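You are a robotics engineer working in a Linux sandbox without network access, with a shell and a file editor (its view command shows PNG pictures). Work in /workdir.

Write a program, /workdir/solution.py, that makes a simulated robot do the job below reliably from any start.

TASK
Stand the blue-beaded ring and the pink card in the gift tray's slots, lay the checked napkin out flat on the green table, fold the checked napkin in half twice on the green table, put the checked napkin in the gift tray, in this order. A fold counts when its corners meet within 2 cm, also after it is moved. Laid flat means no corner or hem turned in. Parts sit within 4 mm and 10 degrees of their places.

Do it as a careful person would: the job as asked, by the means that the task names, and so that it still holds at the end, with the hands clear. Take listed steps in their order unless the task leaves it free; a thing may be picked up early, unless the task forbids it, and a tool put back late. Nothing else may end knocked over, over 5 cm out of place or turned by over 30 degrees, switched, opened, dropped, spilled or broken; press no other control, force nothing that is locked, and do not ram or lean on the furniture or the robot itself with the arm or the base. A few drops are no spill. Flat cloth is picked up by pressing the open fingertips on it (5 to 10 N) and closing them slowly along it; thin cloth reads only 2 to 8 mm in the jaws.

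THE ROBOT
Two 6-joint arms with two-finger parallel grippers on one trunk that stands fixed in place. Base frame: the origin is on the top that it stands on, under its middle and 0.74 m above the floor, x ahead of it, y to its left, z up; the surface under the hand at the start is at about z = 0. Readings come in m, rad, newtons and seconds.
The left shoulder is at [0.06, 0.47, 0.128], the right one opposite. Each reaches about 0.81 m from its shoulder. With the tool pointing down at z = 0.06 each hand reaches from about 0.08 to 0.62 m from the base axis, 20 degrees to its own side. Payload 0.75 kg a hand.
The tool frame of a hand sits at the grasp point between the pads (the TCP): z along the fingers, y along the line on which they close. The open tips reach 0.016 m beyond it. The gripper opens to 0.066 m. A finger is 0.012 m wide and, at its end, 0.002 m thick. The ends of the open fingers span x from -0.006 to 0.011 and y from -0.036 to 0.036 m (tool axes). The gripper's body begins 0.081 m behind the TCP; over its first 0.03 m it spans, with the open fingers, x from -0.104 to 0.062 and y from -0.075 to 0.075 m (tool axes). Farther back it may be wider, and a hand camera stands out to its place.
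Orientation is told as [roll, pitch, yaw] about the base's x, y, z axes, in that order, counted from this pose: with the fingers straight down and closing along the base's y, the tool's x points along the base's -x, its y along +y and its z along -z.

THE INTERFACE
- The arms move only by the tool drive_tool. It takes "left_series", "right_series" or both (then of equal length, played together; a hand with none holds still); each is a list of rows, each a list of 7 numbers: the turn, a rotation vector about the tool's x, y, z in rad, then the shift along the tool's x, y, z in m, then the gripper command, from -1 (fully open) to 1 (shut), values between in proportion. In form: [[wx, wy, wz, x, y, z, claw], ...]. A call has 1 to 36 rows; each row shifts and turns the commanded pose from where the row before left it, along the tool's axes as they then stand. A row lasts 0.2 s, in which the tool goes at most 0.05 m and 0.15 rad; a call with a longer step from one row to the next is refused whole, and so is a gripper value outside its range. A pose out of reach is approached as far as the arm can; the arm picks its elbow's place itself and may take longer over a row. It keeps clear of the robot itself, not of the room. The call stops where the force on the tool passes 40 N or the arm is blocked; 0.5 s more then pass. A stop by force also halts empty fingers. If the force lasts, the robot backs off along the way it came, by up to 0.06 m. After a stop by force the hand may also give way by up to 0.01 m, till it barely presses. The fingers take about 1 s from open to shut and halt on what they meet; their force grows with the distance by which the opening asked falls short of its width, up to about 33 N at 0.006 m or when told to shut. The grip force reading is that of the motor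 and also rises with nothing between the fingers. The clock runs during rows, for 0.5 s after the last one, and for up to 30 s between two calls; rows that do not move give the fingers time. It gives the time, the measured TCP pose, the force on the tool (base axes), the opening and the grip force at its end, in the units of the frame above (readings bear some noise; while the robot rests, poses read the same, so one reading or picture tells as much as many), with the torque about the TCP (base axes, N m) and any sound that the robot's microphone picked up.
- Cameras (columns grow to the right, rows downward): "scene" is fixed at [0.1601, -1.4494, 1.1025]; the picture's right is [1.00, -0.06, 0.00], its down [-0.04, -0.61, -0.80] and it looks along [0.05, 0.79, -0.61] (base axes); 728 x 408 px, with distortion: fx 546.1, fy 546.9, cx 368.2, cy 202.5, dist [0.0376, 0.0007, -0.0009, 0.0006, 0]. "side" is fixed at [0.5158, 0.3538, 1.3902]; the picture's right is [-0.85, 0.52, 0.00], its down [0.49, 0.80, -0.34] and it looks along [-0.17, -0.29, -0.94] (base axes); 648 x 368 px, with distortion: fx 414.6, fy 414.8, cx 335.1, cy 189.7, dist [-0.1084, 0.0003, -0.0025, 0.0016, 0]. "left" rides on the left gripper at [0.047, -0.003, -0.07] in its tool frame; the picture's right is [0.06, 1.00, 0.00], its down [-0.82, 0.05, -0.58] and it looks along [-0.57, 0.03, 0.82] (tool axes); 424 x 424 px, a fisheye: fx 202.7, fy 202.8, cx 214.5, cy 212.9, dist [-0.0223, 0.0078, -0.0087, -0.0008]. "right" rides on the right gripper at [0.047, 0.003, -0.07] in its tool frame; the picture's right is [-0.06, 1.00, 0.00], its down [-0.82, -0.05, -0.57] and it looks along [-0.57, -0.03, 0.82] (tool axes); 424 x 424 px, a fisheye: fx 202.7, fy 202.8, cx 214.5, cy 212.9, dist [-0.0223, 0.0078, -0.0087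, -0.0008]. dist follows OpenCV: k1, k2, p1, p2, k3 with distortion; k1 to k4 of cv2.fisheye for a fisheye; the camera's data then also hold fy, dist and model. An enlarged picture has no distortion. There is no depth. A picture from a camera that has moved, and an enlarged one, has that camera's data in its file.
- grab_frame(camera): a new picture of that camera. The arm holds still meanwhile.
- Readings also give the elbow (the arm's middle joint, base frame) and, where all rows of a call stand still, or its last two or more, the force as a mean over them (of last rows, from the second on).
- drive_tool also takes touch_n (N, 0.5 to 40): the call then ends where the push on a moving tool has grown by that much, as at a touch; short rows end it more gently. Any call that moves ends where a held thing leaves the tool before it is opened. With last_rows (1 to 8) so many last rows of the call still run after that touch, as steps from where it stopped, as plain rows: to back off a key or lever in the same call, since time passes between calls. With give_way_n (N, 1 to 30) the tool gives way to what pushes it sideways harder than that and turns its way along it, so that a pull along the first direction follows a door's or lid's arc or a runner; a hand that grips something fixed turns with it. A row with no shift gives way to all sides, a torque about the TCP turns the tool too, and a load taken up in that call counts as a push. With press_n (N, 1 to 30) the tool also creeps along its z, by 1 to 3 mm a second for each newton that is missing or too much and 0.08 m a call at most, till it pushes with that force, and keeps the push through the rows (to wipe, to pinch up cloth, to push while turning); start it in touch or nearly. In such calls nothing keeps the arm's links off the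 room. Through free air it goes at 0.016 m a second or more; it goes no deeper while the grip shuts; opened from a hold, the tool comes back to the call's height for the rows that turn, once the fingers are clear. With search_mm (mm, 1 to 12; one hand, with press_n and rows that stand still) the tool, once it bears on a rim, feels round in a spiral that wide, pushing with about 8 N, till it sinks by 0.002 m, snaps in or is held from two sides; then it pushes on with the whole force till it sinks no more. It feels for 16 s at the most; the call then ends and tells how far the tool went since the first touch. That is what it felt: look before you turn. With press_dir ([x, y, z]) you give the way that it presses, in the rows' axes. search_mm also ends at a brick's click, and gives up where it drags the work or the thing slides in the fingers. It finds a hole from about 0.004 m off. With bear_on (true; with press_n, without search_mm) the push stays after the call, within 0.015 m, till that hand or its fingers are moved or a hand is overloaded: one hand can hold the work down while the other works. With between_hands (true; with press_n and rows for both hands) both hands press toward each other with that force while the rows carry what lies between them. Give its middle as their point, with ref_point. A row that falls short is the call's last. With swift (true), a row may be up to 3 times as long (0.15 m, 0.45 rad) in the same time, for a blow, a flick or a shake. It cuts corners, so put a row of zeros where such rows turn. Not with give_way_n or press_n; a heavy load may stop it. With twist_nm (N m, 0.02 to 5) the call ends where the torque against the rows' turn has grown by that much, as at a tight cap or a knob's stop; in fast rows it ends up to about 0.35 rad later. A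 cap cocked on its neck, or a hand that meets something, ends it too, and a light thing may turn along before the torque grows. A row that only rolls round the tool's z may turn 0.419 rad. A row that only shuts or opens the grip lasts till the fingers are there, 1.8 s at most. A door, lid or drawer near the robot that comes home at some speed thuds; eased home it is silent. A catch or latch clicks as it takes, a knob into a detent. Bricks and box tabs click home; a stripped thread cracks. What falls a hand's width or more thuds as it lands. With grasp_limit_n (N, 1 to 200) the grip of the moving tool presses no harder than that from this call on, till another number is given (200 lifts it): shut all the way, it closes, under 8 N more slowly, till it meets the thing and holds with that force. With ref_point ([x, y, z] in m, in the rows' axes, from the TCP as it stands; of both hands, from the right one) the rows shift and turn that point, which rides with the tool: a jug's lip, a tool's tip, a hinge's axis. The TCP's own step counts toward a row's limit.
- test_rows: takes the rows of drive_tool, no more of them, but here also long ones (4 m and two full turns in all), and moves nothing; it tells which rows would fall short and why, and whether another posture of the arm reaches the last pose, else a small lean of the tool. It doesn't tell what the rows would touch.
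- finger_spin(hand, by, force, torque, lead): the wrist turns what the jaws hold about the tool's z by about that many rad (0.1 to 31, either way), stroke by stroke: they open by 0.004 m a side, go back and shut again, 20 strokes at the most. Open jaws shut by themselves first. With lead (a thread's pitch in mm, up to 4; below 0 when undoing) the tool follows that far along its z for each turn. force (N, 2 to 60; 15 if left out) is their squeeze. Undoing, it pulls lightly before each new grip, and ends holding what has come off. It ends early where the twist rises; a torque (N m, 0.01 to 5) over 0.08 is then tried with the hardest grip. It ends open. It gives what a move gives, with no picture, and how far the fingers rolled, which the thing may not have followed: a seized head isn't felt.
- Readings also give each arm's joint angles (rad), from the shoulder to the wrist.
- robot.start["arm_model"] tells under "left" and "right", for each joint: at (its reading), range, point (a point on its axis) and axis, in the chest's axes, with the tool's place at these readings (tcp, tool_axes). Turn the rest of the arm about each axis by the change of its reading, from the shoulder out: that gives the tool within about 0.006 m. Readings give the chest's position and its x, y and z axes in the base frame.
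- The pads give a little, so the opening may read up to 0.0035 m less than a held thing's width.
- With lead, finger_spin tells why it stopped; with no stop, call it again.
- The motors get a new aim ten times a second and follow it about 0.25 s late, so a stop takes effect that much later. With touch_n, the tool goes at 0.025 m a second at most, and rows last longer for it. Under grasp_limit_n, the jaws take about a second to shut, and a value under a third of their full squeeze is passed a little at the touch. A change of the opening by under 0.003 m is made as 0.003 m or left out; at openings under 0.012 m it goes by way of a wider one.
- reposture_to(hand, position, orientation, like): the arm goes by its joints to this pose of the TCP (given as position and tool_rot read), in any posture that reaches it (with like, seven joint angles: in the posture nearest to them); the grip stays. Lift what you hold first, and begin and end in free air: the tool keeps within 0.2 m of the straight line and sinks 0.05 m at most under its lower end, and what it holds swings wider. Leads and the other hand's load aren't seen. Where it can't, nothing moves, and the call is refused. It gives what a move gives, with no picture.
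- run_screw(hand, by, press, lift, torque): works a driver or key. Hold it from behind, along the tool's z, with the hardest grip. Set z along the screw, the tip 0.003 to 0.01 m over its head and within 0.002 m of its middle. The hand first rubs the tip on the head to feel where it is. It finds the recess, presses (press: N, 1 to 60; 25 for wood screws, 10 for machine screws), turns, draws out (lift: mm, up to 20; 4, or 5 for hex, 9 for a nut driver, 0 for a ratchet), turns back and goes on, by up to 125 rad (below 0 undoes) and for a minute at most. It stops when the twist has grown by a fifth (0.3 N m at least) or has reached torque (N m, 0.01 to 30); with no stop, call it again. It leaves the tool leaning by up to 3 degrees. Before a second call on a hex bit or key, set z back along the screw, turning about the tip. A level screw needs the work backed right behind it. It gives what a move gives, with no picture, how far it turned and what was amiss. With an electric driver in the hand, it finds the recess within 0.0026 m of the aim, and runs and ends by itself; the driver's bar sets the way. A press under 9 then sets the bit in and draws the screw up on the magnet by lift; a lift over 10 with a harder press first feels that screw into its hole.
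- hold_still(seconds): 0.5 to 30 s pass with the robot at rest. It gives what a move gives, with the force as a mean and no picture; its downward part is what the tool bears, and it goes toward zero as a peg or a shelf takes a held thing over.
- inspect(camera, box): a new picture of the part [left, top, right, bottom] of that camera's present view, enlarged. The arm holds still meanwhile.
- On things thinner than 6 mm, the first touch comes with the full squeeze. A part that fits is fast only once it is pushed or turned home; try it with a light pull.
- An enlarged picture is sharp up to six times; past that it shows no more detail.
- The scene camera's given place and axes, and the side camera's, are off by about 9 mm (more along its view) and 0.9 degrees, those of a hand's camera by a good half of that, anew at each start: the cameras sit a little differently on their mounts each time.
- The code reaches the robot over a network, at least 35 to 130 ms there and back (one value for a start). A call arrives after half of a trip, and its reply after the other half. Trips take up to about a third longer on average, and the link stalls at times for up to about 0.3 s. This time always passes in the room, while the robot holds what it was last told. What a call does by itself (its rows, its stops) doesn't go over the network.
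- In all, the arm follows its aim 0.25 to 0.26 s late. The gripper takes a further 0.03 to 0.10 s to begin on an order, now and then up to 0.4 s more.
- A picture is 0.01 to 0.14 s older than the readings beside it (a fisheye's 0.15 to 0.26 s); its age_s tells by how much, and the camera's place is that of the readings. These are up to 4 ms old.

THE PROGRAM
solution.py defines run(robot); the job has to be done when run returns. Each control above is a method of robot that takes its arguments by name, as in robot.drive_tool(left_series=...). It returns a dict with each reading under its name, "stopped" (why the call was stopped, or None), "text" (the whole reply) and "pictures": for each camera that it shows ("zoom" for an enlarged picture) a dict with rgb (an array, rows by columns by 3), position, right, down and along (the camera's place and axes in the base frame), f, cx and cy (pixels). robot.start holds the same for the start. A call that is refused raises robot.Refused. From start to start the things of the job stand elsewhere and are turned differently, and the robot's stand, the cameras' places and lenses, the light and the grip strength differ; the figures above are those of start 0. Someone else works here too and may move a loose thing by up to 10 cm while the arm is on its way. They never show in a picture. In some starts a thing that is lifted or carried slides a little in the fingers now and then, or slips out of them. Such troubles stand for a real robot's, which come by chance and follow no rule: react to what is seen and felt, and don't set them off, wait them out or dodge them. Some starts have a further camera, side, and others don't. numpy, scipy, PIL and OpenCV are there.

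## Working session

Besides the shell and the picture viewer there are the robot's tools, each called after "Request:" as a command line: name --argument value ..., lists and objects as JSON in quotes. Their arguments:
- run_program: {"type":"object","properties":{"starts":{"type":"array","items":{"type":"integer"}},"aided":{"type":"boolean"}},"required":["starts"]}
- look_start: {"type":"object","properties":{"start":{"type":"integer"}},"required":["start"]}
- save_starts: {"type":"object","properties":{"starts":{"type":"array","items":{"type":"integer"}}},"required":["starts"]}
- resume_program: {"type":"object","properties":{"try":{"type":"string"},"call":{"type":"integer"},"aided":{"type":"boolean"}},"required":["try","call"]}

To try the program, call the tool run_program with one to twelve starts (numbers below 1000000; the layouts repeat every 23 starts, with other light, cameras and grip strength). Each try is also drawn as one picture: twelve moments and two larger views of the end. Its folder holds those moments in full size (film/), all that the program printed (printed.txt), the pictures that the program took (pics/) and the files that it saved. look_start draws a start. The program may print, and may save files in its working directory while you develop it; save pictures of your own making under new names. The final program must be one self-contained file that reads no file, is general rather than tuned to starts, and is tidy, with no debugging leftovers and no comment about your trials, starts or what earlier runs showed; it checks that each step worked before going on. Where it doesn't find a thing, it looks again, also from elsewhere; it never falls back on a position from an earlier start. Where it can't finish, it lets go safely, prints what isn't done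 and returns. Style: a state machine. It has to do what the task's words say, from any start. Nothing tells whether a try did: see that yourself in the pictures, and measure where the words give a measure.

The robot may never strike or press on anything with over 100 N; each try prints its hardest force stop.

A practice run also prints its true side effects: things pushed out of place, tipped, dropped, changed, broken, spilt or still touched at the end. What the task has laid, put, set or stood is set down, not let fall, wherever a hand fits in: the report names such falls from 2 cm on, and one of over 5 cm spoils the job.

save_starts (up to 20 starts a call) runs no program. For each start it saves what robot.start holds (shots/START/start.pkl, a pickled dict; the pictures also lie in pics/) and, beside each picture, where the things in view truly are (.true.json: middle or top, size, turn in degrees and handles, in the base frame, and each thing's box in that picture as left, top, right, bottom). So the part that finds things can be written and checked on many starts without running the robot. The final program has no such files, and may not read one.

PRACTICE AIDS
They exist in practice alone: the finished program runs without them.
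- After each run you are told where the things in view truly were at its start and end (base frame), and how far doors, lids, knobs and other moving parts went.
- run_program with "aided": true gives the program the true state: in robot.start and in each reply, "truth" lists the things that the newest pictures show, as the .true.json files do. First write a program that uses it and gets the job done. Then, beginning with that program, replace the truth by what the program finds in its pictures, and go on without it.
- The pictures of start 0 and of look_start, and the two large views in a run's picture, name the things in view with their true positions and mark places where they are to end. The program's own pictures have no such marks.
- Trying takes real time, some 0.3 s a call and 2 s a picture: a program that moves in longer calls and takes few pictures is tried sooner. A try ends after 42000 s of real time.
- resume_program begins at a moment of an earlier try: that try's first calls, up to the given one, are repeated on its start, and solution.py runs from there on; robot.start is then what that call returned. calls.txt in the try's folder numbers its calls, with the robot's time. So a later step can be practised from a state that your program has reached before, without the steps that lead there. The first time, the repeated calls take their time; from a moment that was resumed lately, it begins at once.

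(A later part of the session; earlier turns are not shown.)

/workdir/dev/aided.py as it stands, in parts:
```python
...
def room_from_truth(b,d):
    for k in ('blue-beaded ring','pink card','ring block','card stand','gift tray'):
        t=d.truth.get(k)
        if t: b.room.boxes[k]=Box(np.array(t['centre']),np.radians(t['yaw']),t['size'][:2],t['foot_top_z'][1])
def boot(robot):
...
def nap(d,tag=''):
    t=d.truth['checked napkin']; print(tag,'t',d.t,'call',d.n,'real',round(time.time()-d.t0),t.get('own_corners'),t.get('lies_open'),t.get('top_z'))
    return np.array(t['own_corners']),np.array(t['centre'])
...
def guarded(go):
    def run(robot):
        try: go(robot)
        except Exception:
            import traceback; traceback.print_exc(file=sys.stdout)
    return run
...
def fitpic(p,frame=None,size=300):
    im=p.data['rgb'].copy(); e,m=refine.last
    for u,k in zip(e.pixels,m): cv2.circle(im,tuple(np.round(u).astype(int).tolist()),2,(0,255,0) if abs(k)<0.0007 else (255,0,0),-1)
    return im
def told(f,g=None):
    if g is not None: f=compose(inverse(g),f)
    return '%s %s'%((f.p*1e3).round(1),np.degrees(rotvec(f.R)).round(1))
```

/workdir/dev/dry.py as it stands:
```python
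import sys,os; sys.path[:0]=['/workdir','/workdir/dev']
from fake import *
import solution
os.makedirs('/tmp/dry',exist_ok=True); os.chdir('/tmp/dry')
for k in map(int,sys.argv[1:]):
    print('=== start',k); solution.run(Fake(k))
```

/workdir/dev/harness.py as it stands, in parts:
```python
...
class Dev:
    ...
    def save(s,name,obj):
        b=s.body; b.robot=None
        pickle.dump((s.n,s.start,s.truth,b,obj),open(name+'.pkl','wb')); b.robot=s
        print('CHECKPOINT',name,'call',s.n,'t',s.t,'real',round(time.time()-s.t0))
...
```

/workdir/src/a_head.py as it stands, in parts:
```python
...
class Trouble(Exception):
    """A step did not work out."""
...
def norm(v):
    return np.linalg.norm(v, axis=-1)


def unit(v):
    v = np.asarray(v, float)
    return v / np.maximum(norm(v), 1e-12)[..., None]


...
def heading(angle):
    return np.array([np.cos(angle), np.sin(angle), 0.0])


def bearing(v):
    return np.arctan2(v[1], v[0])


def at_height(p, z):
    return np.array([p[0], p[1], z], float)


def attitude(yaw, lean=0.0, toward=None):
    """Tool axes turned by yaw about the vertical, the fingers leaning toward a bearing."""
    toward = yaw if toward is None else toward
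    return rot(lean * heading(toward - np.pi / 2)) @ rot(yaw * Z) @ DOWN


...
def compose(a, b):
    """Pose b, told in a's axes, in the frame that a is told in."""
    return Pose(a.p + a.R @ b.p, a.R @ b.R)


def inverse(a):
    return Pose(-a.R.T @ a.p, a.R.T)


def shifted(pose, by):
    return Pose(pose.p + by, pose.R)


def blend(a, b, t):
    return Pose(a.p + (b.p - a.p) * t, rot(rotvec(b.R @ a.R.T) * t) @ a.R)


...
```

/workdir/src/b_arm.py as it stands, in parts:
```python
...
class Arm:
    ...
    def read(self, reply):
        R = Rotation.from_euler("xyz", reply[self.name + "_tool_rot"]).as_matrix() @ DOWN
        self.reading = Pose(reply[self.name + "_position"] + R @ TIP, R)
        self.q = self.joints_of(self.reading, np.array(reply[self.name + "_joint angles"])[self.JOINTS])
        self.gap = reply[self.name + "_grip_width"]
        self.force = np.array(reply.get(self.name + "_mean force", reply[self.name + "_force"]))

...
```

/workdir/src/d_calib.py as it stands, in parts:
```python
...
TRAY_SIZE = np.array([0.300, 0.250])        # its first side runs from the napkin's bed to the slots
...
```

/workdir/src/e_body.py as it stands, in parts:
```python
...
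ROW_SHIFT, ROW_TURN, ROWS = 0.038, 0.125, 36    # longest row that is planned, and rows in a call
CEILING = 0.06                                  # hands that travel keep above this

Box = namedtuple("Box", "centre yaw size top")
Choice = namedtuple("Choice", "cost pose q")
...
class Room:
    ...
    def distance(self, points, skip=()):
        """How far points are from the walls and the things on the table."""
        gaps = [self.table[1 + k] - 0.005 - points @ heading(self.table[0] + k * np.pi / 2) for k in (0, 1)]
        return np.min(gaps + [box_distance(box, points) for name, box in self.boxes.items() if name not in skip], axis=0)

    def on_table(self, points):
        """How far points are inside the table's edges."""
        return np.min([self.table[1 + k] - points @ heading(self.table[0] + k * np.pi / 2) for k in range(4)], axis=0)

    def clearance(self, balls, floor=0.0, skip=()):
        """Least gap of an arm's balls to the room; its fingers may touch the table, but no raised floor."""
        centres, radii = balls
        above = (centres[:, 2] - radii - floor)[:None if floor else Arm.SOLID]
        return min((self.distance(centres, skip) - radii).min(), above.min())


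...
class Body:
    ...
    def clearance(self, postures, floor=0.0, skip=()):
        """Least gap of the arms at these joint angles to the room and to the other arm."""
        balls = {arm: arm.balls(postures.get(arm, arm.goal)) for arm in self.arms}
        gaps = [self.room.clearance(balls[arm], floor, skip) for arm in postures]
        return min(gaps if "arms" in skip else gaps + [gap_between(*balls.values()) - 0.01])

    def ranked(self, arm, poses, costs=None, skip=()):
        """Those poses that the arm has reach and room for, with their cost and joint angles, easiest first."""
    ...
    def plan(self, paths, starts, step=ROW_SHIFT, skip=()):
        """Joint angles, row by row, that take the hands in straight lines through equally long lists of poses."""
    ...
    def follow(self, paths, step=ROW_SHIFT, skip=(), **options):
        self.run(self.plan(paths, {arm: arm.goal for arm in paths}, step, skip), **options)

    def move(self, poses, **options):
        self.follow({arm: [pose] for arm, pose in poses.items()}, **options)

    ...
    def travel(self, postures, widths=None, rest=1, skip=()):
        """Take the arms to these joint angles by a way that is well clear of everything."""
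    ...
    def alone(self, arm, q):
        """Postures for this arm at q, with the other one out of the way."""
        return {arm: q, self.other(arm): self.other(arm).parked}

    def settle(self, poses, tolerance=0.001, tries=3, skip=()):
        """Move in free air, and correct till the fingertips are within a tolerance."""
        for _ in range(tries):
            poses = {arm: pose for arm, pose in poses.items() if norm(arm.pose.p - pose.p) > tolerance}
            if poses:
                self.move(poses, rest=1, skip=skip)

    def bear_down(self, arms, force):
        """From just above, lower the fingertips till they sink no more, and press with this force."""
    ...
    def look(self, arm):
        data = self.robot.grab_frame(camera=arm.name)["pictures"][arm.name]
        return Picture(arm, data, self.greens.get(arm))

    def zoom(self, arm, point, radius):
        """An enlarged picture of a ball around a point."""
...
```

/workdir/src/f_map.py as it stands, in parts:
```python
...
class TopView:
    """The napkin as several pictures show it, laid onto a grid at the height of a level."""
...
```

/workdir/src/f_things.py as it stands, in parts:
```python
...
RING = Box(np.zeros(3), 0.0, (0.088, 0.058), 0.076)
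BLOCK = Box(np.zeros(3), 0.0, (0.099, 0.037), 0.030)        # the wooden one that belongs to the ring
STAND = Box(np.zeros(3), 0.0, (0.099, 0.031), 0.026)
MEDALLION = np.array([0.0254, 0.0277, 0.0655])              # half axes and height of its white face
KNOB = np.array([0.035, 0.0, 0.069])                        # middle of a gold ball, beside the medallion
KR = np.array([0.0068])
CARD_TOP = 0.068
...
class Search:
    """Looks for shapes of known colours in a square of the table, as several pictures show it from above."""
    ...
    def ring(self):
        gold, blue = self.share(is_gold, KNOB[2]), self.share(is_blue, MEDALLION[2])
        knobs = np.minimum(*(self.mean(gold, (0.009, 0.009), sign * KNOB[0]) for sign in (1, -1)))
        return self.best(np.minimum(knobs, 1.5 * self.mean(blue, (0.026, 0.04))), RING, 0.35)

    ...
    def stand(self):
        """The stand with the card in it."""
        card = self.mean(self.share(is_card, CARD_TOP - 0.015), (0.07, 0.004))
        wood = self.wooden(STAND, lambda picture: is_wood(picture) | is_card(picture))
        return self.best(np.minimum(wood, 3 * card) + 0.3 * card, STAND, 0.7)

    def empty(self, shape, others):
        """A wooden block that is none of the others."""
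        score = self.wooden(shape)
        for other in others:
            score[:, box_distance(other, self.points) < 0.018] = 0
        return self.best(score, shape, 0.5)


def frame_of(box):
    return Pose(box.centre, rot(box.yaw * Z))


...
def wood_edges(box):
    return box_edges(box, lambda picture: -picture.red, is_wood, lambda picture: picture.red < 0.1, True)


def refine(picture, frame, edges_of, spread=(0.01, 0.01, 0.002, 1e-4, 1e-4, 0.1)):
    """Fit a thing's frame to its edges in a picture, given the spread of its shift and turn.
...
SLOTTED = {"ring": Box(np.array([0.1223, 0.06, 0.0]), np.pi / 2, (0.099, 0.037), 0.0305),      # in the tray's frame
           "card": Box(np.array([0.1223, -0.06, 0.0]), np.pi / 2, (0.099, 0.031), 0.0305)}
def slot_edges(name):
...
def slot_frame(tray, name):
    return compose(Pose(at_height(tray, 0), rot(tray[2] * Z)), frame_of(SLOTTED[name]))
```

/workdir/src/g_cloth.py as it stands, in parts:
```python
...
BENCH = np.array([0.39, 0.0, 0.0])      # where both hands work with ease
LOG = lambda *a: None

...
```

```bash
cd /workdir; python - <<'E'
s=open('src/f_things.py').read()
s=s.replace('[0.0254, 0.0277, 0.0655]','[0.0251, 0.0269, 0.0641]').replace('[0.035, 0.0, 0.069]','[0.035, 0.0, 0.0694]').replace('np.array([0.0068])','np.array([0.0066])')
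open('src/f_things.py','w').write(s)
s=open('src/e_body.py').read()
s=s.replace("CEILING = 0.06 ","CEILING = 0.075")
open('src/e_body.py','w').write(s)
E
cat > src/h_parts.py <<'E'
from g_cloth import *

# ---------------------------------------------------------------------------- handling the rigid things

# A thing's shape and edges, its height with all on it, and for a grasp the fingertips' height,
# the opening beforehand and the width that is held.
Item = namedtuple("Item", "box shape edges top height opening width")
ITEMS = {"ring": Item("ring", RING, ring_edges, RING.top, 0.051, OPEN, 0.058),
         "card": Item("stand", STAND, wood_edges(STAND), CARD_TOP, 0.042, 0.02, 0.001),
         "full stand": Item("stand", STAND, wood_edges(STAND), CARD_TOP, 0.009, 0.046, 0.031),
         "stand": Item("stand", STAND, wood_edges(STAND), STAND.top, 0.009, 0.046, 0.031),
         "block": Item("block", BLOCK, wood_edges(BLOCK), BLOCK.top, 0.01, 0.052, 0.037)}


def look_at(body, arm, target, toward, distance=0.17):
    """A picture of the table round a point, with the fingers leaning about toward a bearing."""
    poses, costs = [], []
    for lean, way, turn in itertools.product((0.1, 0.4, 0.7), np.arange(0, 6, np.pi / 4), (0, 1.2, -1.2)):
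        R = attitude(bearing(target - arm.shoulder) + turn, lean, way)
        poses.append(Pose(at_height(target, 0.04) - R @ [arm.mount.p[0], 0, distance], R))
        costs.append(3 * norm(lean * heading(way) - 0.35 * heading(toward)))
    for choice in body.ranked(arm, poses, costs)[:4]:
        try:
            body.travel(body.alone(arm, choice.q), widths={arm: OPEN})
            return [body.look(arm)]
        except Stopped:
            raise
        except Trouble:
            continue
    return []


def spot(room, name, pictures, centre, side):
    search = Search(pictures, room, centre, side)
    if name == "ring":
        return search.ring()
    if name in ("card", "full stand"):
        return search.stand()
    item = ITEMS[name]
    return search.empty(item.shape, [box for key, box in room.boxes.items() if key in {"stand", "block"} - {item.box}])


def note_place(room, name, frame):
    item = ITEMS[name]
    room.boxes[item.box] = Box(at_height(frame.p, 0), bearing(frame.R[:, 0]), item.shape.size, item.top)


def find(body, name, pictures, near):
    """Find a thing in these pictures, or else by looking round a point in widening circles."""
    places = [near + radius * heading(angle) for radius, angles in ((0, (0, 0)), (0.12, (0, 2, 4)), (0.3, range(6)))
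              for angle in angles]
    places = [p for p in places if body.room.on_table(p) > 0.03]
    pictures = list(pictures)
    for k, place in enumerate(places):
        box = spot(body.room, name, pictures, near, 0.4 if k < 4 else 0.8) if len(pictures) > 1 else None
        if box:
            return note_place(body.room, name, frame_of(box))
        arm = min(body.arms, key=lambda arm: norm(place - arm.shoulder))
        pictures += look_at(body, arm, place, bearing(place - arm.shoulder) + 1.5 * (-1) ** k)
    raise Trouble(f"the {name} is nowhere to be seen")


def measure(body, arm, name, frame, **options):
    """A thing's frame as a close look shows it, or None if it isn't about there."""
    item = ITEMS[name]
    picture = body.zoom(arm, frame.p + frame.R[:, 2] * (item.shape.top - 0.01), 0.065)
    frame, agreeing = refine(picture, frame, item.edges, **options)
    LOG('fit', picture, name, frame, agreeing)
    return frame if agreeing > 0.45 else None


def load_of(name, held):
    """Balls round a thing in the hand."""
    item = ITEMS[name]
    half, width = item.shape.size[0] / 2 - 0.012, 0.016 if name != "ring" else 0.012
    balls = [[x, 0, z, width] for x in np.linspace(-half, half, 4) for z in np.arange(width, item.top, 0.024)]
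    balls = np.array(balls + ([[0, 0, 0.064, 0.03]] if name == "ring" else []))
    return np.c_[held.p + balls[:, :3] @ held.R.T, balls[:, 3]]


def grasp_choices(body, arm, name, frame):
    """Poses to grasp a thing at, from which the hand can also rise clear of it."""
    item, width = ITEMS[name], arm.width
    arm.width = item.opening
    yaw, skip = bearing(frame.R[:, 0]), [item.box, "napkin"]
    leans = np.arange(-0.75, 0.76, 0.075) if arm is body.left else [0.0]
    poses = [Pose(at_height(frame.p, item.height), attitude(yaw + turn, lean)) for turn in (0, np.pi) for lean in leans]
    poses = [choice.pose for choice in body.ranked(arm, poses, skip=skip)]
    rise = item.top + 0.03 - item.height
    choices = body.ranked(arm, [shifted(pose, rise * Z) for pose in poses], [-2 * pose.R[2, 2] for pose in poses], skip)
    arm.width = width
    return [Choice(cost, shifted(pose, -rise * Z), q) for cost, pose, q in choices]


def take(body, arm, name):
    """Grasp a thing where it stands; returns its frame in the hand."""
    item, room = ITEMS[name], body.room
    skip = [item.box, "napkin"]
    for _ in range(4):
        frame = frame_of(room.boxes[item.box])
        choices = grasp_choices(body, arm, name, frame)
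        if not choices:
            raise Trouble(f"the {name} is out of the {arm.name} hand's reach")
        grasp = compose(inverse(frame), choices[0].pose)
        body.travel(body.alone(arm, choices[0].q), widths={arm: item.opening})
        hover = arm.aim
        seen = measure(body, arm, name, frame)
        if seen:
            note_place(room, name, seen)
            pose = compose(seen, grasp)
            body.follow({arm: [Pose(at_height(pose.p, hover.p[2] - 0.015), pose.R), pose]}, step=0.012, rest=1, skip=skip)
            seen = measure(body, arm, name, seen)
        if seen:
            body.settle({arm: compose(seen, grasp)}, 0.0007, skip=skip)
            body.grip({arm: max(item.width - 0.012, 0.0)})
            LOG('gripped', arm)
            if -0.004 < arm.gap - item.width < 0.002 and arm.gap > 0.0003:
                return compose(inverse(arm.pose), seen)
            body.grip({arm: item.opening})
        body.move({arm: hover}, step=0.015, skip=skip)
        find(body, name, [], frame.p)
    raise Trouble(f"the {name} could not be grasped")


def plan_carry(body, arm, ends, skip):
    """Joint angles that carry the load to one of these poses, as low as the way allows."""
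    start = arm.aim
    for rise, aside, end in itertools.product((0.015, 0.045, 0.09, 0.12), (0, 0.08, -0.08), ends):
        z = max(start.p[2] + rise, end.p[2])
        first, last = Pose(at_height(start.p, z), start.R), Pose(at_height(end.p, z), end.R)
        middle = shifted(blend(first, last, 0.5), aside * np.cross(Z, unit(last.p - first.p)))
        try:
            up = body.plan({arm: [first]}, {arm: arm.goal}, 0.012, skip)[arm]
            over = body.plan({arm: [middle, last]}, {arm: up[-1]}, 0.025)[arm]
            if min(body.clearance({arm: q}) for q in over) > 0.004:
                return up + over + body.plan({arm: [end]}, {arm: over[-1]}, 0.012, skip)[arm]
        except Trouble:
            continue
    raise Trouble("no free way to carry it")


def carry(body, arm, name, held, frames):
    """Carry a grasped thing till it has one of these frames."""
    item = ITEMS[name]
    if name != "card":
        del body.room.boxes[item.box]
    arm.load = load_of(name, held)
    ends = [choice.pose for choice in body.ranked(arm, [compose(frame, inverse(held)) for frame in frames], skip=["napkin"])]
    body.run({arm: plan_carry(body, arm, ends[:6], ["napkin"] + ["stand"] * (name == "card"))}, rest=1)


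def let_go(body, arm, name, skip):
    item = ITEMS[name]
    body.grip({arm: item.opening}, pace=0.004)
    arm.load, arm.push = Arm.load, np.zeros(3)
    body.move({arm: shifted(arm.aim, (item.top + 0.025 - item.height) * Z)}, step=0.012, skip=skip)


def put_down(body, arm, name, held):
    frame = compose(arm.aim, held)
    body.move({arm: shifted(arm.aim, (0.002 - frame.p[2]) * Z)}, step=0.005, free=False, skip=["napkin"])
    body.bear_down([arm], 3)
    frame = compose(arm.pose, held)
    LOG('down', arm, frame)
    let_go(body, arm, name, ["napkin"])
    note_place(body.room, name, frame)


def hand_over_places(room, name):
    """Frames on free table between the hands, the best place first."""
    places = [np.array([x, y, 0.0]) for x in (0.26, 0.21, 0.31, 0.36) for y in (-0.01, -0.06)]
    place = max(places, key=lambda p: min(room.distance(p, [ITEMS[name].box]), 0.12) - 0.1 * norm(p - places[0]))
    return [Pose(place + 0.012 * Z, rot(yaw * Z)) for yaw in np.arange(0, 6.2, np.pi / 8)]


def bring(body, arm, name, frames):
    held = take(body, arm, name)
    carry(body, arm, name, held, frames)
    put_down(body, arm, name, held)


def slot_in(body, arm, name, held, tray):
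    foot = 0.008 if name == "card" else 0.0
    slot = slot_frame(tray, name)
    top = SLOTTED[name].top
    frames = [compose(slot, Pose((top + 0.014 - foot) * Z, rot(turn * Z))) for turn in (0, np.pi)]
    carry(body, arm, name, held, frames)
    turn = rot(Z * np.pi * ((arm.aim.R @ held.R)[:, 0] @ slot.R[:, 0] < 0))
    picture = body.zoom(arm, slot.p + 0.05 * Z, 0.075)
    seen, agreeing = refine(picture, slot, slot_edges(name), (0.005, 0.005, 0.001, 1e-4, 1e-4, 0.02))
    LOG('fit', picture, 'slot', compose(inverse(slot), seen), agreeing)
    if name == "ring":
        f, agreeing = refine(picture, compose(arm.pose, held), ring_edges, (0.005, 0.005, 0.005, 0.03, 0.03, 0.05))
        LOG('fit', picture, 'in hand', compose(inverse(compose(arm.pose, held)), f), agreeing)

    def pose(depth, along=0.0):
        return compose(compose(slot, Pose(np.array([along, 0, top - depth - foot]), turn)), inverse(held))

    def state(tag):
        LOG('slot', arm, tag, compose(inverse(compose(slot, Pose((top - foot) * Z, turn))), compose(arm.pose, held)))
        return top - foot - compose(arm.pose, held).p[2]

    skip = ["tray"]
    body.settle({arm: pose(-0.004)}, 0.0005, skip=skip)
    state('hover')
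    body.move({arm: pose(0.009)}, step=0.003, rest=1, free=False, skip=skip)
    for along in (0.0015, -0.0015, 0.003, -0.003):
        if state('try') > 0.007:
            break
        body.move({arm: pose(0.009, along)}, step=0.0006, rest=1, free=False, skip=skip)
    if state('in') > 0.007:
        body.move({arm: pose(0.014)}, step=0.003, free=False, skip=skip)
        body.bear_down([arm], 3)
        state('home')
    let_go(body, arm, name, skip)
    body.room.boxes[name + " in tray"] = Box(slot.p, bearing(slot.R[:, 0]), ITEMS[name].shape.size, 0.085)
E
sed -i 's/^LOG = lambda \*a: None/HOOK = [lambda *a: None]\nLOG = lambda *a: HOOK[0](*a)/' src/g_cloth.py
cat > dev/parts.py <<'E'
from aided import *
from h_parts import *
NAMES={'ring':'blue-beaded ring','card':'pink card','stand':'card stand','block':'ring block','full stand':'card stand'}
def tr(d,n):
    t=d.truth[NAMES[n]]; return '%s %s y%.0f t%.0f'%(n,(np.array(t['centre'])*1e3).round().astype(int),t['yaw'],t['tilt'])
def hook(d,b,extra=True):
    cur=['ring']; store=[]
    def log(tag,*a):
        if tag=='fit':
            p,name,f,q=a; os.makedirs('v',exist_ok=True); cv2.imwrite(f'v/{d.n:03d}_{name.replace(" ","")}_{p.arm.name}.png',fitpic(p)[...,::-1])
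            if name in NAMES: cur[0]=name
            store.append((d.n,name,p.arm.name,p.data,p.q,p.width,f,dict(d.truth))); b.robot=None; pickle.dump((b,store),open('fits.pkl','wb')); b.robot=d
            print(f' {d.n} fit {p.arm.name[0]} {name} {told(f)} q{q:.2f} m{1e3*np.median(abs(refine.last[1])) if len(refine.last[1]) else 9:.2f}', '|',tr(d,cur[0]))
        elif tag=='gripped': print(f' {d.n} gripped {a[0].gap} lean {np.degrees(np.arccos(-a[0].pose.R[2,2])):.0f}')
        elif tag=='down': print(f' {d.n} down',told(a[1]))
        elif tag=='slot':
            p=b.look(a[0]); print(f' {d.n} {a[1]}',told(a[2]),a[0].force.round(),'|',tr(d,cur[0]))
    HOOK[0]=log
def startup(robot):
    d,b,pics,tray=boot(robot); room=b.room
    for k in ('blue-beaded ring','pink card','ring block','card stand','gift tray'): room.boxes.pop(k,None)
    room.boxes['tray']=Box(at_height(tray,0),tray[2],TRAY_SIZE,0.031)
    hook(d,b)
    if type(robot).__name__=='Fake':
        import h_parts
        for n in('ring','full stand','block'):
            t=d.truth[NAMES[n]]; note_place(room,n,Pose(np.array(t['centre']),rot(np.radians(t['yaw'])*Z)))
        c=np.array(d.truth['checked napkin']['corners']); (x,y),size,ang=cv2.minAreaRect(c[:,:2].astype(np.float32))
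        h_parts.refine=lambda p,f,*a,**k:(f,1.0); HOOK[0]=lambda *a:None
        g=b.grip
        def grip(w,*a,**k):
            g(w,*a,**k)
            for arm,v in w.items(): arm.gap={0.046:0.057,0.019:0.03,0.025:0.036,0:0.001}.get(round(v,3),v) if not k else v
        b.grip=grip; b.bear_down=lambda *a:None
    else:
        left=[p for p in pics if p.arm is b.left]
        for n in('ring','full stand','block'): find(b,n,left,np.array([0.18,0.27,0])); print(' found',told(frame_of(room.boxes[ITEMS[n].box])),tr(d,n))
        top=TopView(left,room,0.02); (x,y),size,ang=cv2.minAreaRect(top.outline[:,:2].astype(np.float32))
    room.boxes['napkin']=Box(np.array([x,y,0]),np.radians(ang),size,0.08)
    return d,b,pics,tray
E
cat > solution.py <<'E'
import sys; sys.path.insert(0,'/workdir/dev')
from parts import *
@guarded
def run(robot):
    d,b,pics,tray=startup(robot); L,R=b.arms; room=b.room
    d.save('boot',tray)
    bring(b,L,'ring',hand_over_places(room,'ring'))
    d.save('ring',tray)
    slot_in(b,R,'ring',take(b,R,'ring'),tray)
    home=frame_of(room.boxes['stand'])
    bring(b,L,'full stand',hand_over_places(room,'stand'))
    d.save('card',tray)
    slot_in(b,R,'card',take(b,R,'card'),tray)
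    note_place(room,'stand',frame_of(room.boxes['stand']))
    bring(b,L,'stand',[compose(home,Pose(0.012*Z,rot(t*Z))) for t in (0,np.pi)])
    b.travel({a:a.parked for a in b.arms})
    for a in b.arms: b.look(a)
    print('end',d.t,*[tr(d,n) for n in NAMES])
E
cd dev; timeout 550 python dry.py $(seq 0 22) 2>&1 | grep -v CHECK | cut -c1-150 | grep -v '^\[\|^    '
```

```text
=== start 0
Traceback (most recent call last):
  File "/workdir/dev/aided.py", line 56, in run
  File "/workdir/solution.py", line 6, in run
  File "/workdir/dev/harness.py", line 24, in save
AttributeError: Can't get local object 'startup.<locals>.grip'
=== start 1
Traceback (most recent call last):
  File "/workdir/dev/aided.py", line 56, in run
  File "/workdir/solution.py", line 6, in run
  File "/workdir/dev/harness.py", line 24, in save
AttributeError: Can't get local object 'startup.<locals>.grip'
=== start 2
Traceback (most recent call last):
  File "/workdir/dev/aided.py", line 56, in run
  File "/workdir/solution.py", line 6, in run
  File "/workdir/dev/harness.py", line 24, in save
AttributeError: Can't get local object 'startup.<locals>.grip'
=== start 3
Traceback (most recent call last):
  File "/workdir/dev/aided.py", line 56, in run
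  File "/workdir/solution.py", line 6, in run
  File "/workdir/dev/harness.py", line 24, in save
AttributeError: Can't get local object 'startup.<locals>.grip'
=== start 4
Traceback (most recent call last):
  File "/workdir/dev/aided.py", line 56, in run
  File "/workdir/solution.py", line 6, in run
  File "/workdir/dev/harness.py", line 24, in save
AttributeError: Can't get local object 'startup.<locals>.grip'
=== start 5
Traceback (most recent call last):
  File "/workdir/dev/aided.py", line 56, in run
  File "/workdir/solution.py", line 6, in run
  File "/workdir/dev/harness.py", line 24, in save
AttributeError: Can't get local object 'startup.<locals>.grip'
=== start 6
Traceback (most recent call last):
  File "/workdir/dev/aided.py", line 56, in run
  File "/workdir/solution.py", line 6, in run
  File "/workdir/dev/harness.py", line 24, in save
AttributeError: Can't get local object 'startup.<locals>.grip'
=== start 7
Traceback (most recent call last):
  File "/workdir/dev/aided.py", line 56, in run
  File "/workdir/solution.py", line 6, in run
  File "/workdir/dev/harness.py", line 24, in save
AttributeError: Can't get local object 'startup.<locals>.grip'
=== start 8
Traceback (most recent call last):
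  File "/workdir/dev/aided.py", line 56, in run
  File "/workdir/solution.py", line 6, in run
  File "/workdir/dev/harness.py", line 24, in save
AttributeError: Can't get local object 'startup.<locals>.grip'
=== start 9
Traceback (most recent call last):
  File "/workdir/dev/aided.py", line 56, in run
  File "/workdir/solution.py", line 6, in run
  File "/workdir/dev/harness.py", line 24, in save
AttributeError: Can't get local object 'startup.<locals>.grip'
=== start 10
Traceback (most recent call last):
  File "/workdir/dev/aided.py", line 56, in run
  File "/workdir/solution.py", line 6, in run
  File "/workdir/dev/harness.py", line 24, in save
AttributeError: Can't get local object 'startup.<locals>.grip'
=== start 11
Traceback (most recent call last):
  File "/workdir/dev/aided.py", line 56, in run
  File "/workdir/solution.py", line 6, in run
  File "/workdir/dev/harness.py", line 24, in save
AttributeError: Can't get local object 'startup.<locals>.grip'
=== start 12
Traceback (most recent call last):
  File "/workdir/dev/aided.py", line 56, in run
  File "/workdir/solution.py", line 6, in run
  File "/workdir/dev/harness.py", line 24, in save
AttributeError: Can't get local object 'startup.<locals>.grip'
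=== start 13
Traceback (most recent call last):
  File "/workdir/dev/aided.py", line 56, in run
  File "/workdir/solution.py", line 6, in run
  File "/workdir/dev/harness.py", line 24, in save
AttributeError: Can't get local object 'startup.<locals>.grip'
=== start 14
Traceback (most recent call last):
  File "/workdir/dev/aided.py", line 56, in run
  File "/workdir/solution.py", line 6, in run
  File "/workdir/dev/harness.py", line 24, in save
AttributeError: Can't get local object 'startup.<locals>.grip'
=== start 15
Traceback (most recent call last):
  File "/workdir/dev/aided.py", line 56, in run
  File "/workdir/solution.py", line 6, in run
  File "/workdir/dev/harness.py", line 24, in save
AttributeError: Can't get local object 'startup.<locals>.grip'
=== start 16
Traceback (most recent call last):
  File "/workdir/dev/aided.py", line 56, in run
  File "/workdir/solution.py", line 6, in run
  File "/workdir/dev/harness.py", line 24, in save
AttributeError: Can't get local object 'startup.<locals>.grip'
=== start 17
Traceback (most recent call last):
  File "/workdir/dev/aided.py", line 56, in run
  File "/workdir/solution.py", line 6, in run
  File "/workdir/dev/harness.py", line 24, in save
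AttributeError: Can't get local object 'startup.<locals>.grip'
=== start 18
Traceback (most recent call last):
  File "/workdir/dev/aided.py", line 56, in run
  File "/workdir/solution.py", line 6, in run
  File "/workdir/dev/harness.py", line 24, in save
AttributeError: Can't get local object 'startup.<locals>.grip'
=== start 19
Traceback (most recent call last):
  File "/workdir/dev/aided.py", line 56, in run
  File "/workdir/solution.py", line 6, in run
  File "/workdir/dev/harness.py", line 24, in save
AttributeError: Can't get local object 'startup.<locals>.grip'
=== start 20
Traceback (most recent call last):
  File "/workdir/dev/aided.py", line 56, in run
  File "/workdir/solution.py", line 6, in run
  File "/workdir/dev/harness.py", line 24, in save
AttributeError: Can't get local object 'startup.<locals>.grip'
=== start 21
Traceback (most recent call last):
  File "/workdir/dev/aided.py", line 56, in run
  File "/workdir/solution.py", line 6, in run
  File "/workdir/dev/harness.py", line 24, in save
AttributeError: Can't get local object 'startup.<locals>.grip'
=== start 22
Traceback (most recent call last):
  File "/workdir/dev/aided.py", line 56, in run
  File "/workdir/solution.py", line 6, in run
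  File "/workdir/dev/harness.py", line 24, in save
AttributeError: Can't get local object 'startup.<locals>.grip'
```

```bash
cd /workdir/dev; sed -i 's/        b.grip=grip; b.bear_down=lambda \*a:None/        b.grip=grip; b.bear_down=lambda *a:None; d.save=lambda *a:None/' parts.py
python - <<'E'
s=open('aided.py').read()
s=s.replace("import traceback; traceback.print_exc(file=sys.stdout)","import traceback; e=sys.exc_info(); print('FAIL',repr(e[1])[:200],'<'.join(f'{f.name}:{f.lineno}' for f in traceback.extract_tb(e[2])[:0:-1]))")
open('aided.py','w').write(s)
E
cat > dry.sh <<'E'
#!/bin/bash
cd /workdir/dev; export OMP_NUM_THREADS=1 OPENBLAS_NUM_THREADS=1
echo "$@" | tr ' ' '\n' | xargs -P2 -I{} sh -c 'python dry.py {} 2>&1 | grep -v "CHECK\|^\[" | cut -c1-200 | tr "\n" " " | sed "s/\(end [0-9]*\).*/\1/; s/=== start//"; echo' | grep . | sort -n
E
chmod +x dry.sh; time ./dry.sh $(seq 0 22)
```

```text
 0 end 127
 1 end 126
 2 end 129
 3 FAIL Trouble('no free way to carry it') plan_carry:139<carry:149<bring:178<run:15 
 4 end 125
 5 end 120
 6 end 128
 7 end 121
 8 end 130
 9 end 122
 10 end 125
 11 end 125
 12 end 122
 13 end 122
 14 end 130
 15 end 126
 16 end 123
 17 end 126
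 18 end 130
 19 FAIL Trouble('no free way to carry it') plan_carry:139<carry:149<bring:178<run:15 
 20 end 123
 21 end 123
 22 end 126
real	1m43.958s
user	1m59.029s
sys	0m2.750s
```

Request:
run_program --starts '[0,2,5,6,8,11,14,20]' --aided true

```text
start 0: the program ran to its end; ended at 150 s after 93 calls; force stops 0; side effects: gift card is still touched; picture: runs/024_start0/film.png
truly, at the start (base frame, m): blue-beaded ring middle [0.344, 0.049, 0.038], turned 157.0 degrees; pink card middle [0.259, 0.402, 0.038], turned -91.0 degrees; checked napkin middle [0.381, 0.286, 0.021], its own corners [[0.273, 0.307, 0.006], [0.342, 0.221, 0.001], [0.334, 0.231, 0.017], [0.461, 0.41, 0.001]], 25% lying open; green table top [0.33, -0.045, 0.0], turned -90.0 degrees; gift tray top [0.305, -0.38, 0.005], turned -90.0 degrees; ring block middle [0.322, 0.143, 0.015], turned -116.0 degrees; card stand middle [0.26, 0.402, 0.013], turned -91.0 degrees; gift tray middle [0.33, -0.38, 0.016], turned -90.0 degrees
truly, at the end (base frame, m): blue-beaded ring middle [0.452, -0.321, 0.051], turned 90.0 degrees; pink card middle [0.249, -0.004, 0.038], turned 179.0 degrees; checked napkin middle [0.381, 0.286, 0.021], its own corners [[0.272, 0.307, 0.005], [0.342, 0.221, 0.001], [0.334, 0.231, 0.017], [0.461, 0.41, 0.001]], 25% lying open; green table top [0.33, -0.045, 0.0], turned -90.0 degrees; gift tray top [0.305, -0.38, 0.005], turned -90.0 degrees; card stand middle [0.249, -0.003, 0.013], turned 180.0 degrees; ring block middle [0.322, 0.143, 0.015], turned -116.0 degrees; gift tray middle [0.33, -0.38, 0.016], turned -90.0 degrees

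start 2: the program ran to its end; ended at 197 s after 131 calls; force stops 0; side effects: gift card is still touched; picture: runs/024_start2/film.png
truly, at the start (base frame, m): blue-beaded ring middle [0.136, 0.321, 0.038], turned 77.0 degrees; pink card middle [0.299, 0.45, 0.038], turned -67.0 degrees; checked napkin middle [0.389, 0.274, 0.025], its own corners [[0.283, 0.302, 0.005], [0.357, 0.209, 0.001], [0.349, 0.209, 0.018], [0.477, 0.369, 0.001]], 22% lying open; green table top [0.33, 0.005, 0.0], turned -90.0 degrees; gift tray top [0.305, -0.33, 0.005], turned -90.0 degrees; gift tray middle [0.33, -0.33, 0.016], turned -90.0 degrees; card stand middle [0.3, 0.45, 0.013], turned -67.0 degrees; ring block middle [0.21, 0.275, 0.015], turned -90.0 degrees; fretwork pane middle [0.142, -0.7, 0.053], turned 0.0 degrees; fretwork pane middle [0.142, -0.75, 0.053], turned 0.0 degrees; pink votive middle [0.28, -0.85, 0.03], turned -90.0 degrees; pane block middle [0.142, -0.775, 0.013], turned -90.0 degrees; fretwork pane middle [0.142, -0.8, 0.053], turned 0.0 degrees
truly, at the end (base frame, m): blue-beaded ring middle [0.452, -0.269, 0.056], turned -90.0 degrees; pink card middle [0.255, -0.015, 0.038], turned 180.0 degrees; checked napkin middle [0.388, 0.274, 0.02], its own corners [[0.285, 0.298, 0.007], [0.357, 0.209, 0.001], [0.347, 0.207, 0.021], [0.477, 0.369, 0.001]], 22% lying open; green table top [0.33, 0.005, 0.0], turned -90.0 degrees; gift tray top [0.304, -0.33, 0.005], turned -90.0 degrees; card stand middle [0.255, -0.015, 0.013], turned 180.0 degrees; ring block middle [0.21, 0.275, 0.015], turned -90.0 degrees; gift tray middle [0.329, -0.33, 0.016], turned -90.0 degrees

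start 5: the program ran to its end; ended at 125 s after 60 calls; force stops 0; side effects: none; picture: runs/024_start5/film.png
truly, at the start (base frame, m): blue-beaded ring middle [0.07, 0.119, 0.038], turned 49.0 degrees; pink card middle [0.17, 0.267, 0.038], turned -89.0 degrees; checked napkin middle [0.372, 0.411, 0.024], its own corners [[0.279, 0.392, 0.015], [0.359, 0.33, 0.001], [0.353, 0.35, 0.013], [0.389, 0.557, 0.005]], 21% lying open; green table top [0.33, 0.005, 0.0], turned -90.0 degrees; gift tray top [0.305, -0.33, 0.005], turned -90.0 degrees; card stand middle [0.171, 0.267, 0.013], turned -89.0 degrees; ring block middle [0.047, 0.214, 0.015], turned -52.0 degrees; gift tray middle [0.33, -0.33, 0.016], turned -90.0 degrees
truly, at the end (base frame, m): blue-beaded ring middle [0.07, 0.119, 0.038], turned 49.0 degrees; pink card middle [0.17, 0.267, 0.038], turned -89.0 degrees; checked napkin middle [0.372, 0.411, 0.024], its own corners [[0.279, 0.392, 0.015], [0.359, 0.33, 0.001], [0.353, 0.35, 0.013], [0.389, 0.557, 0.005]], 21% lying open; green table top [0.33, 0.005, 0.0], turned -90.0 degrees; gift tray top [0.305, -0.33, 0.005], turned -90.0 degrees; ring block middle [0.047, 0.214, 0.015], turned -52.0 degrees; gift tray middle [0.33, -0.33, 0.016], turned -90.0 degrees; card stand middle [0.171, 0.267, 0.013], turned -89.0 degrees; fretwork pane middle [0.142, -0.7, 0.053], turned 0.0 degrees; fretwork pane middle [0.142, -0.75, 0.053], turned 0.0 degrees

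start 6: the program ran to its end; ended at 203 s after 142 calls; force stops 0; side effects: none; picture: runs/024_start6/film.png
truly, at the start (base frame, m): blue-beaded ring middle [0.127, 0.292, 0.038], turned 159.0 degrees; pink card middle [0.236, 0.428, 0.038], turned -68.0 degrees; checked napkin middle [0.408, 0.293, 0.024], its own corners [[0.302, 0.297, 0.009], [0.389, 0.221, 0.001], [0.391, 0.221, 0.019], [0.433, 0.418, 0.003]], 19% lying open; green table top [0.33, 0.005, 0.0], turned -90.0 degrees; gift tray top [0.305, -0.33, 0.005], turned -90.0 degrees; card stand middle [0.237, 0.429, 0.013], turned -68.0 degrees; ring block middle [0.21, 0.275, 0.015], turned -90.0 degrees; gift tray middle [0.33, -0.33, 0.016], turned -90.0 degrees
truly, at the end (base frame, m): blue-beaded ring middle [0.452, -0.27, 0.051], turned 90.0 degrees; pink card middle [0.258, -0.008, 0.038], turned -179.0 degrees; checked napkin middle [0.408, 0.293, 0.024], its own corners [[0.302, 0.297, 0.009], [0.389, 0.221, 0.001], [0.391, 0.221, 0.019], [0.433, 0.418, 0.003]], 19% lying open; green table top [0.33, 0.005, 0.0], turned -90.0 degrees; gift tray top [0.305, -0.33, 0.005], turned -90.0 degrees; card stand middle [0.259, -0.008, 0.013], turned -179.0 degrees; ring block middle [0.21, 0.275, 0.015], turned -90.0 degrees; gift tray middle [0.33, -0.33, 0.016], turned -90.0 degrees

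start 8: the program ran to its end; ended at 197 s after 136 calls; force stops 0; side effects: none; picture: runs/024_start8/film.png
truly, at the start (base frame, m): blue-beaded ring middle [0.132, 0.288, 0.038], turned -132.0 degrees; pink card middle [0.243, 0.39, 0.038], turned -93.0 degrees; checked napkin middle [0.349, 0.3, 0.021], its own corners [[0.257, 0.347, 0.001], [0.293, 0.229, 0.001], [0.301, 0.239, 0.002], [0.465, 0.389, 0.003]], 23% lying open; green table top [0.33, 0.005, 0.0], turned -90.0 degrees; gift tray top [0.305, -0.33, 0.005], turned -90.0 degrees; card stand middle [0.244, 0.39, 0.013], turned -93.0 degrees; ring block middle [0.21, 0.275, 0.015], turned -90.0 degrees; gift tray middle [0.33, -0.33, 0.016], turned -90.0 degrees
truly, at the end (base frame, m): blue-beaded ring middle [0.366, -0.266, 0.043], turned 88.0 degrees; pink card middle [0.257, -0.008, 0.038], turned -135.0 degrees; checked napkin middle [0.349, 0.3, 0.021], its own corners [[0.258, 0.347, 0.001], [0.293, 0.229, 0.001], [0.301, 0.239, 0.002], [0.465, 0.389, 0.003]], 23% lying open; green table top [0.33, 0.005, 0.0], turned -90.0 degrees; gift tray top [0.305, -0.33, 0.005], turned -90.0 degrees; card stand middle [0.258, -0.008, 0.013], turned -135.0 degrees; ring block middle [0.21, 0.275, 0.015], turned -90.0 degrees; gift tray middle [0.33, -0.33, 0.016], turned -90.0 degrees

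start 11: the program ran to its end; ended at 213 s after 141 calls; force stops 0; side effects: none; picture: runs/024_start11/film.png
truly, at the start (base frame, m): blue-beaded ring middle [0.014, 0.226, 0.038], turned 5.0 degrees; pink card middle [0.165, 0.298, 0.038], turned -79.0 degrees; checked napkin middle [0.397, 0.376, 0.025], its own corners [[0.309, 0.441, 0.011], [0.313, 0.323, 0.001], [0.364, 0.337, 0.031], [0.504, 0.446, 0.001]], 21% lying open; green table top [0.33, 0.005, 0.0], turned -90.0 degrees; gift tray top [0.305, -0.33, 0.005], turned -90.0 degrees; gift tray middle [0.33, -0.33, 0.016], turned -90.0 degrees; card stand middle [0.166, 0.298, 0.013], turned -79.0 degrees; fretwork pane middle [0.142, -0.7, 0.053], turned 0.0 degrees; fretwork pane middle [0.142, -0.75, 0.053], turned 0.0 degrees; ring block middle [0.077, 0.227, 0.015], turned -97.0 degrees; pink votive middle [0.28, -0.85, 0.03], turned -90.0 degrees; pane block middle [0.142, -0.775, 0.013], turned -90.0 degrees; fretwork pane middle [0.142, -0.8, 0.053], turned 0.0 degrees
truly, at the end (base frame, m): blue-beaded ring middle [0.453, -0.271, 0.056], turned -90.0 degrees; pink card middle [0.263, -0.01, 0.038], turned -179.0 degrees; checked napkin middle [0.397, 0.376, 0.025], its own corners [[0.309, 0.441, 0.011], [0.313, 0.323, 0.001], [0.364, 0.337, 0.031], [0.504, 0.446, 0.001]], 21% lying open; green table top [0.33, 0.005, 0.0], turned -90.0 degrees; gift tray top [0.305, -0.33, 0.005], turned -90.0 degrees; card stand middle [0.263, -0.009, 0.013], turned -178.0 degrees; ring block middle [0.077, 0.227, 0.015], turned -97.0 degrees; gift tray middle [0.33, -0.33, 0.016], turned -90.0 degrees

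start 14: the program ran to its end; ended at 88 s after 52 calls; force stops 0; side effects: none; picture: runs/024_start14/film.png
truly, at the start (base frame, m): blue-beaded ring middle [0.122, 0.279, 0.038], turned -109.0 degrees; pink card middle [0.303, 0.461, 0.038], turned -98.0 degrees; checked napkin middle [0.377, 0.292, 0.024], its own corners [[0.292, 0.347, 0.001], [0.303, 0.234, 0.001], [0.319, 0.251, 0.008], [0.514, 0.358, 0.006]], 21% lying open; green table top [0.33, 0.005, 0.0], turned -90.0 degrees; gift tray top [0.305, -0.33, 0.005], turned -90.0 degrees; gift tray middle [0.33, -0.33, 0.016], turned -90.0 degrees; card stand middle [0.304, 0.461, 0.013], turned -98.0 degrees; ring block middle [0.21, 0.275, 0.015], turned -90.0 degrees; fretwork pane middle [0.142, -0.7, 0.053], turned 0.0 degrees; fretwork pane middle [0.142, -0.75, 0.053], turned 0.0 degrees; pink votive middle [0.28, -0.85, 0.03], turned -90.0 degrees; pane block middle [0.142, -0.775, 0.013], turned -90.0 degrees; fretwork pane middle [0.142, -0.8, 0.053], turned 0.0 degrees
truly, at the end (base frame, m): blue-beaded ring middle [0.342, -0.091, 0.018], turned 57.0 degrees; pink card middle [0.303, 0.461, 0.038], turned -98.0 degrees; checked napkin middle [0.377, 0.292, 0.024], its own corners [[0.292, 0.347, 0.001], [0.303, 0.234, 0.001], [0.319, 0.251, 0.008], [0.514, 0.358, 0.006]], 21% lying open; green table top [0.33, 0.005, 0.0], turned -90.0 degrees; gift tray top [0.305, -0.33, 0.005], turned -90.0 degrees; card stand middle [0.304, 0.461, 0.013], turned -98.0 degrees; gift tray middle [0.33, -0.33, 0.016], turned -90.0 degrees; ring block middle [0.21, 0.275, 0.015], turned -90.0 degrees

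start 20: the program ran to its end; ended at 101 s after 69 calls; force stops 0; side effects: none; picture: runs/024_start20/film.png
truly, at the start (base frame, m): blue-beaded ring middle [0.265, 0.112, 0.038], turned -115.0 degrees; pink card middle [0.185, 0.388, 0.038], turned -125.0 degrees; checked napkin middle [0.418, 0.386, 0.022], its own corners [[0.31, 0.443, 0.001], [0.369, 0.322, 0.001], [0.394, 0.283, 0.025], [0.525, 0.456, 0.001]], 26% lying open; green table top [0.33, 0.005, 0.0], turned -90.0 degrees; gift tray top [0.305, -0.33, 0.005], turned -90.0 degrees; gift tray middle [0.33, -0.33, 0.016], turned -90.0 degrees; ring block middle [0.258, 0.202, 0.015], turned -109.0 degrees; card stand middle [0.186, 0.387, 0.013], turned -125.0 degrees; fretwork pane middle [0.142, -0.7, 0.053], turned 0.0 degrees; fretwork pane middle [0.142, -0.75, 0.053], turned 0.0 degrees; pink votive middle [0.28, -0.85, 0.03], turned -90.0 degrees; pane block middle [0.142, -0.775, 0.013], turned -90.0 degrees; fretwork pane middle [0.142, -0.8, 0.053], turned 0.0 degrees
truly, at the end (base frame, m): blue-beaded ring middle [0.453, -0.27, 0.051], turned -90.0 degrees; pink card middle [0.185, 0.388, 0.038], turned -125.0 degrees; checked napkin middle [0.418, 0.386, 0.022], its own corners [[0.31, 0.443, 0.001], [0.369, 0.322, 0.001], [0.394, 0.283, 0.025], [0.525, 0.456, 0.001]], 26% lying open; green table top [0.33, 0.005, 0.0], turned -90.0 degrees; gift tray top [0.305, -0.33, 0.005], turned -90.0 degrees; card stand middle [0.186, 0.387, 0.013], turned -125.0 degrees; ring block middle [0.258, 0.202, 0.015], turned -109.0 degrees; gift tray middle [0.33, -0.33, 0.016], turned -90.0 degrees; fretwork pane middle [0.142, -0.7, 0.053], turned 0.0 degrees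; fretwork pane middle [0.142, -0.75, 0.053], turned 0.0 degrees
```

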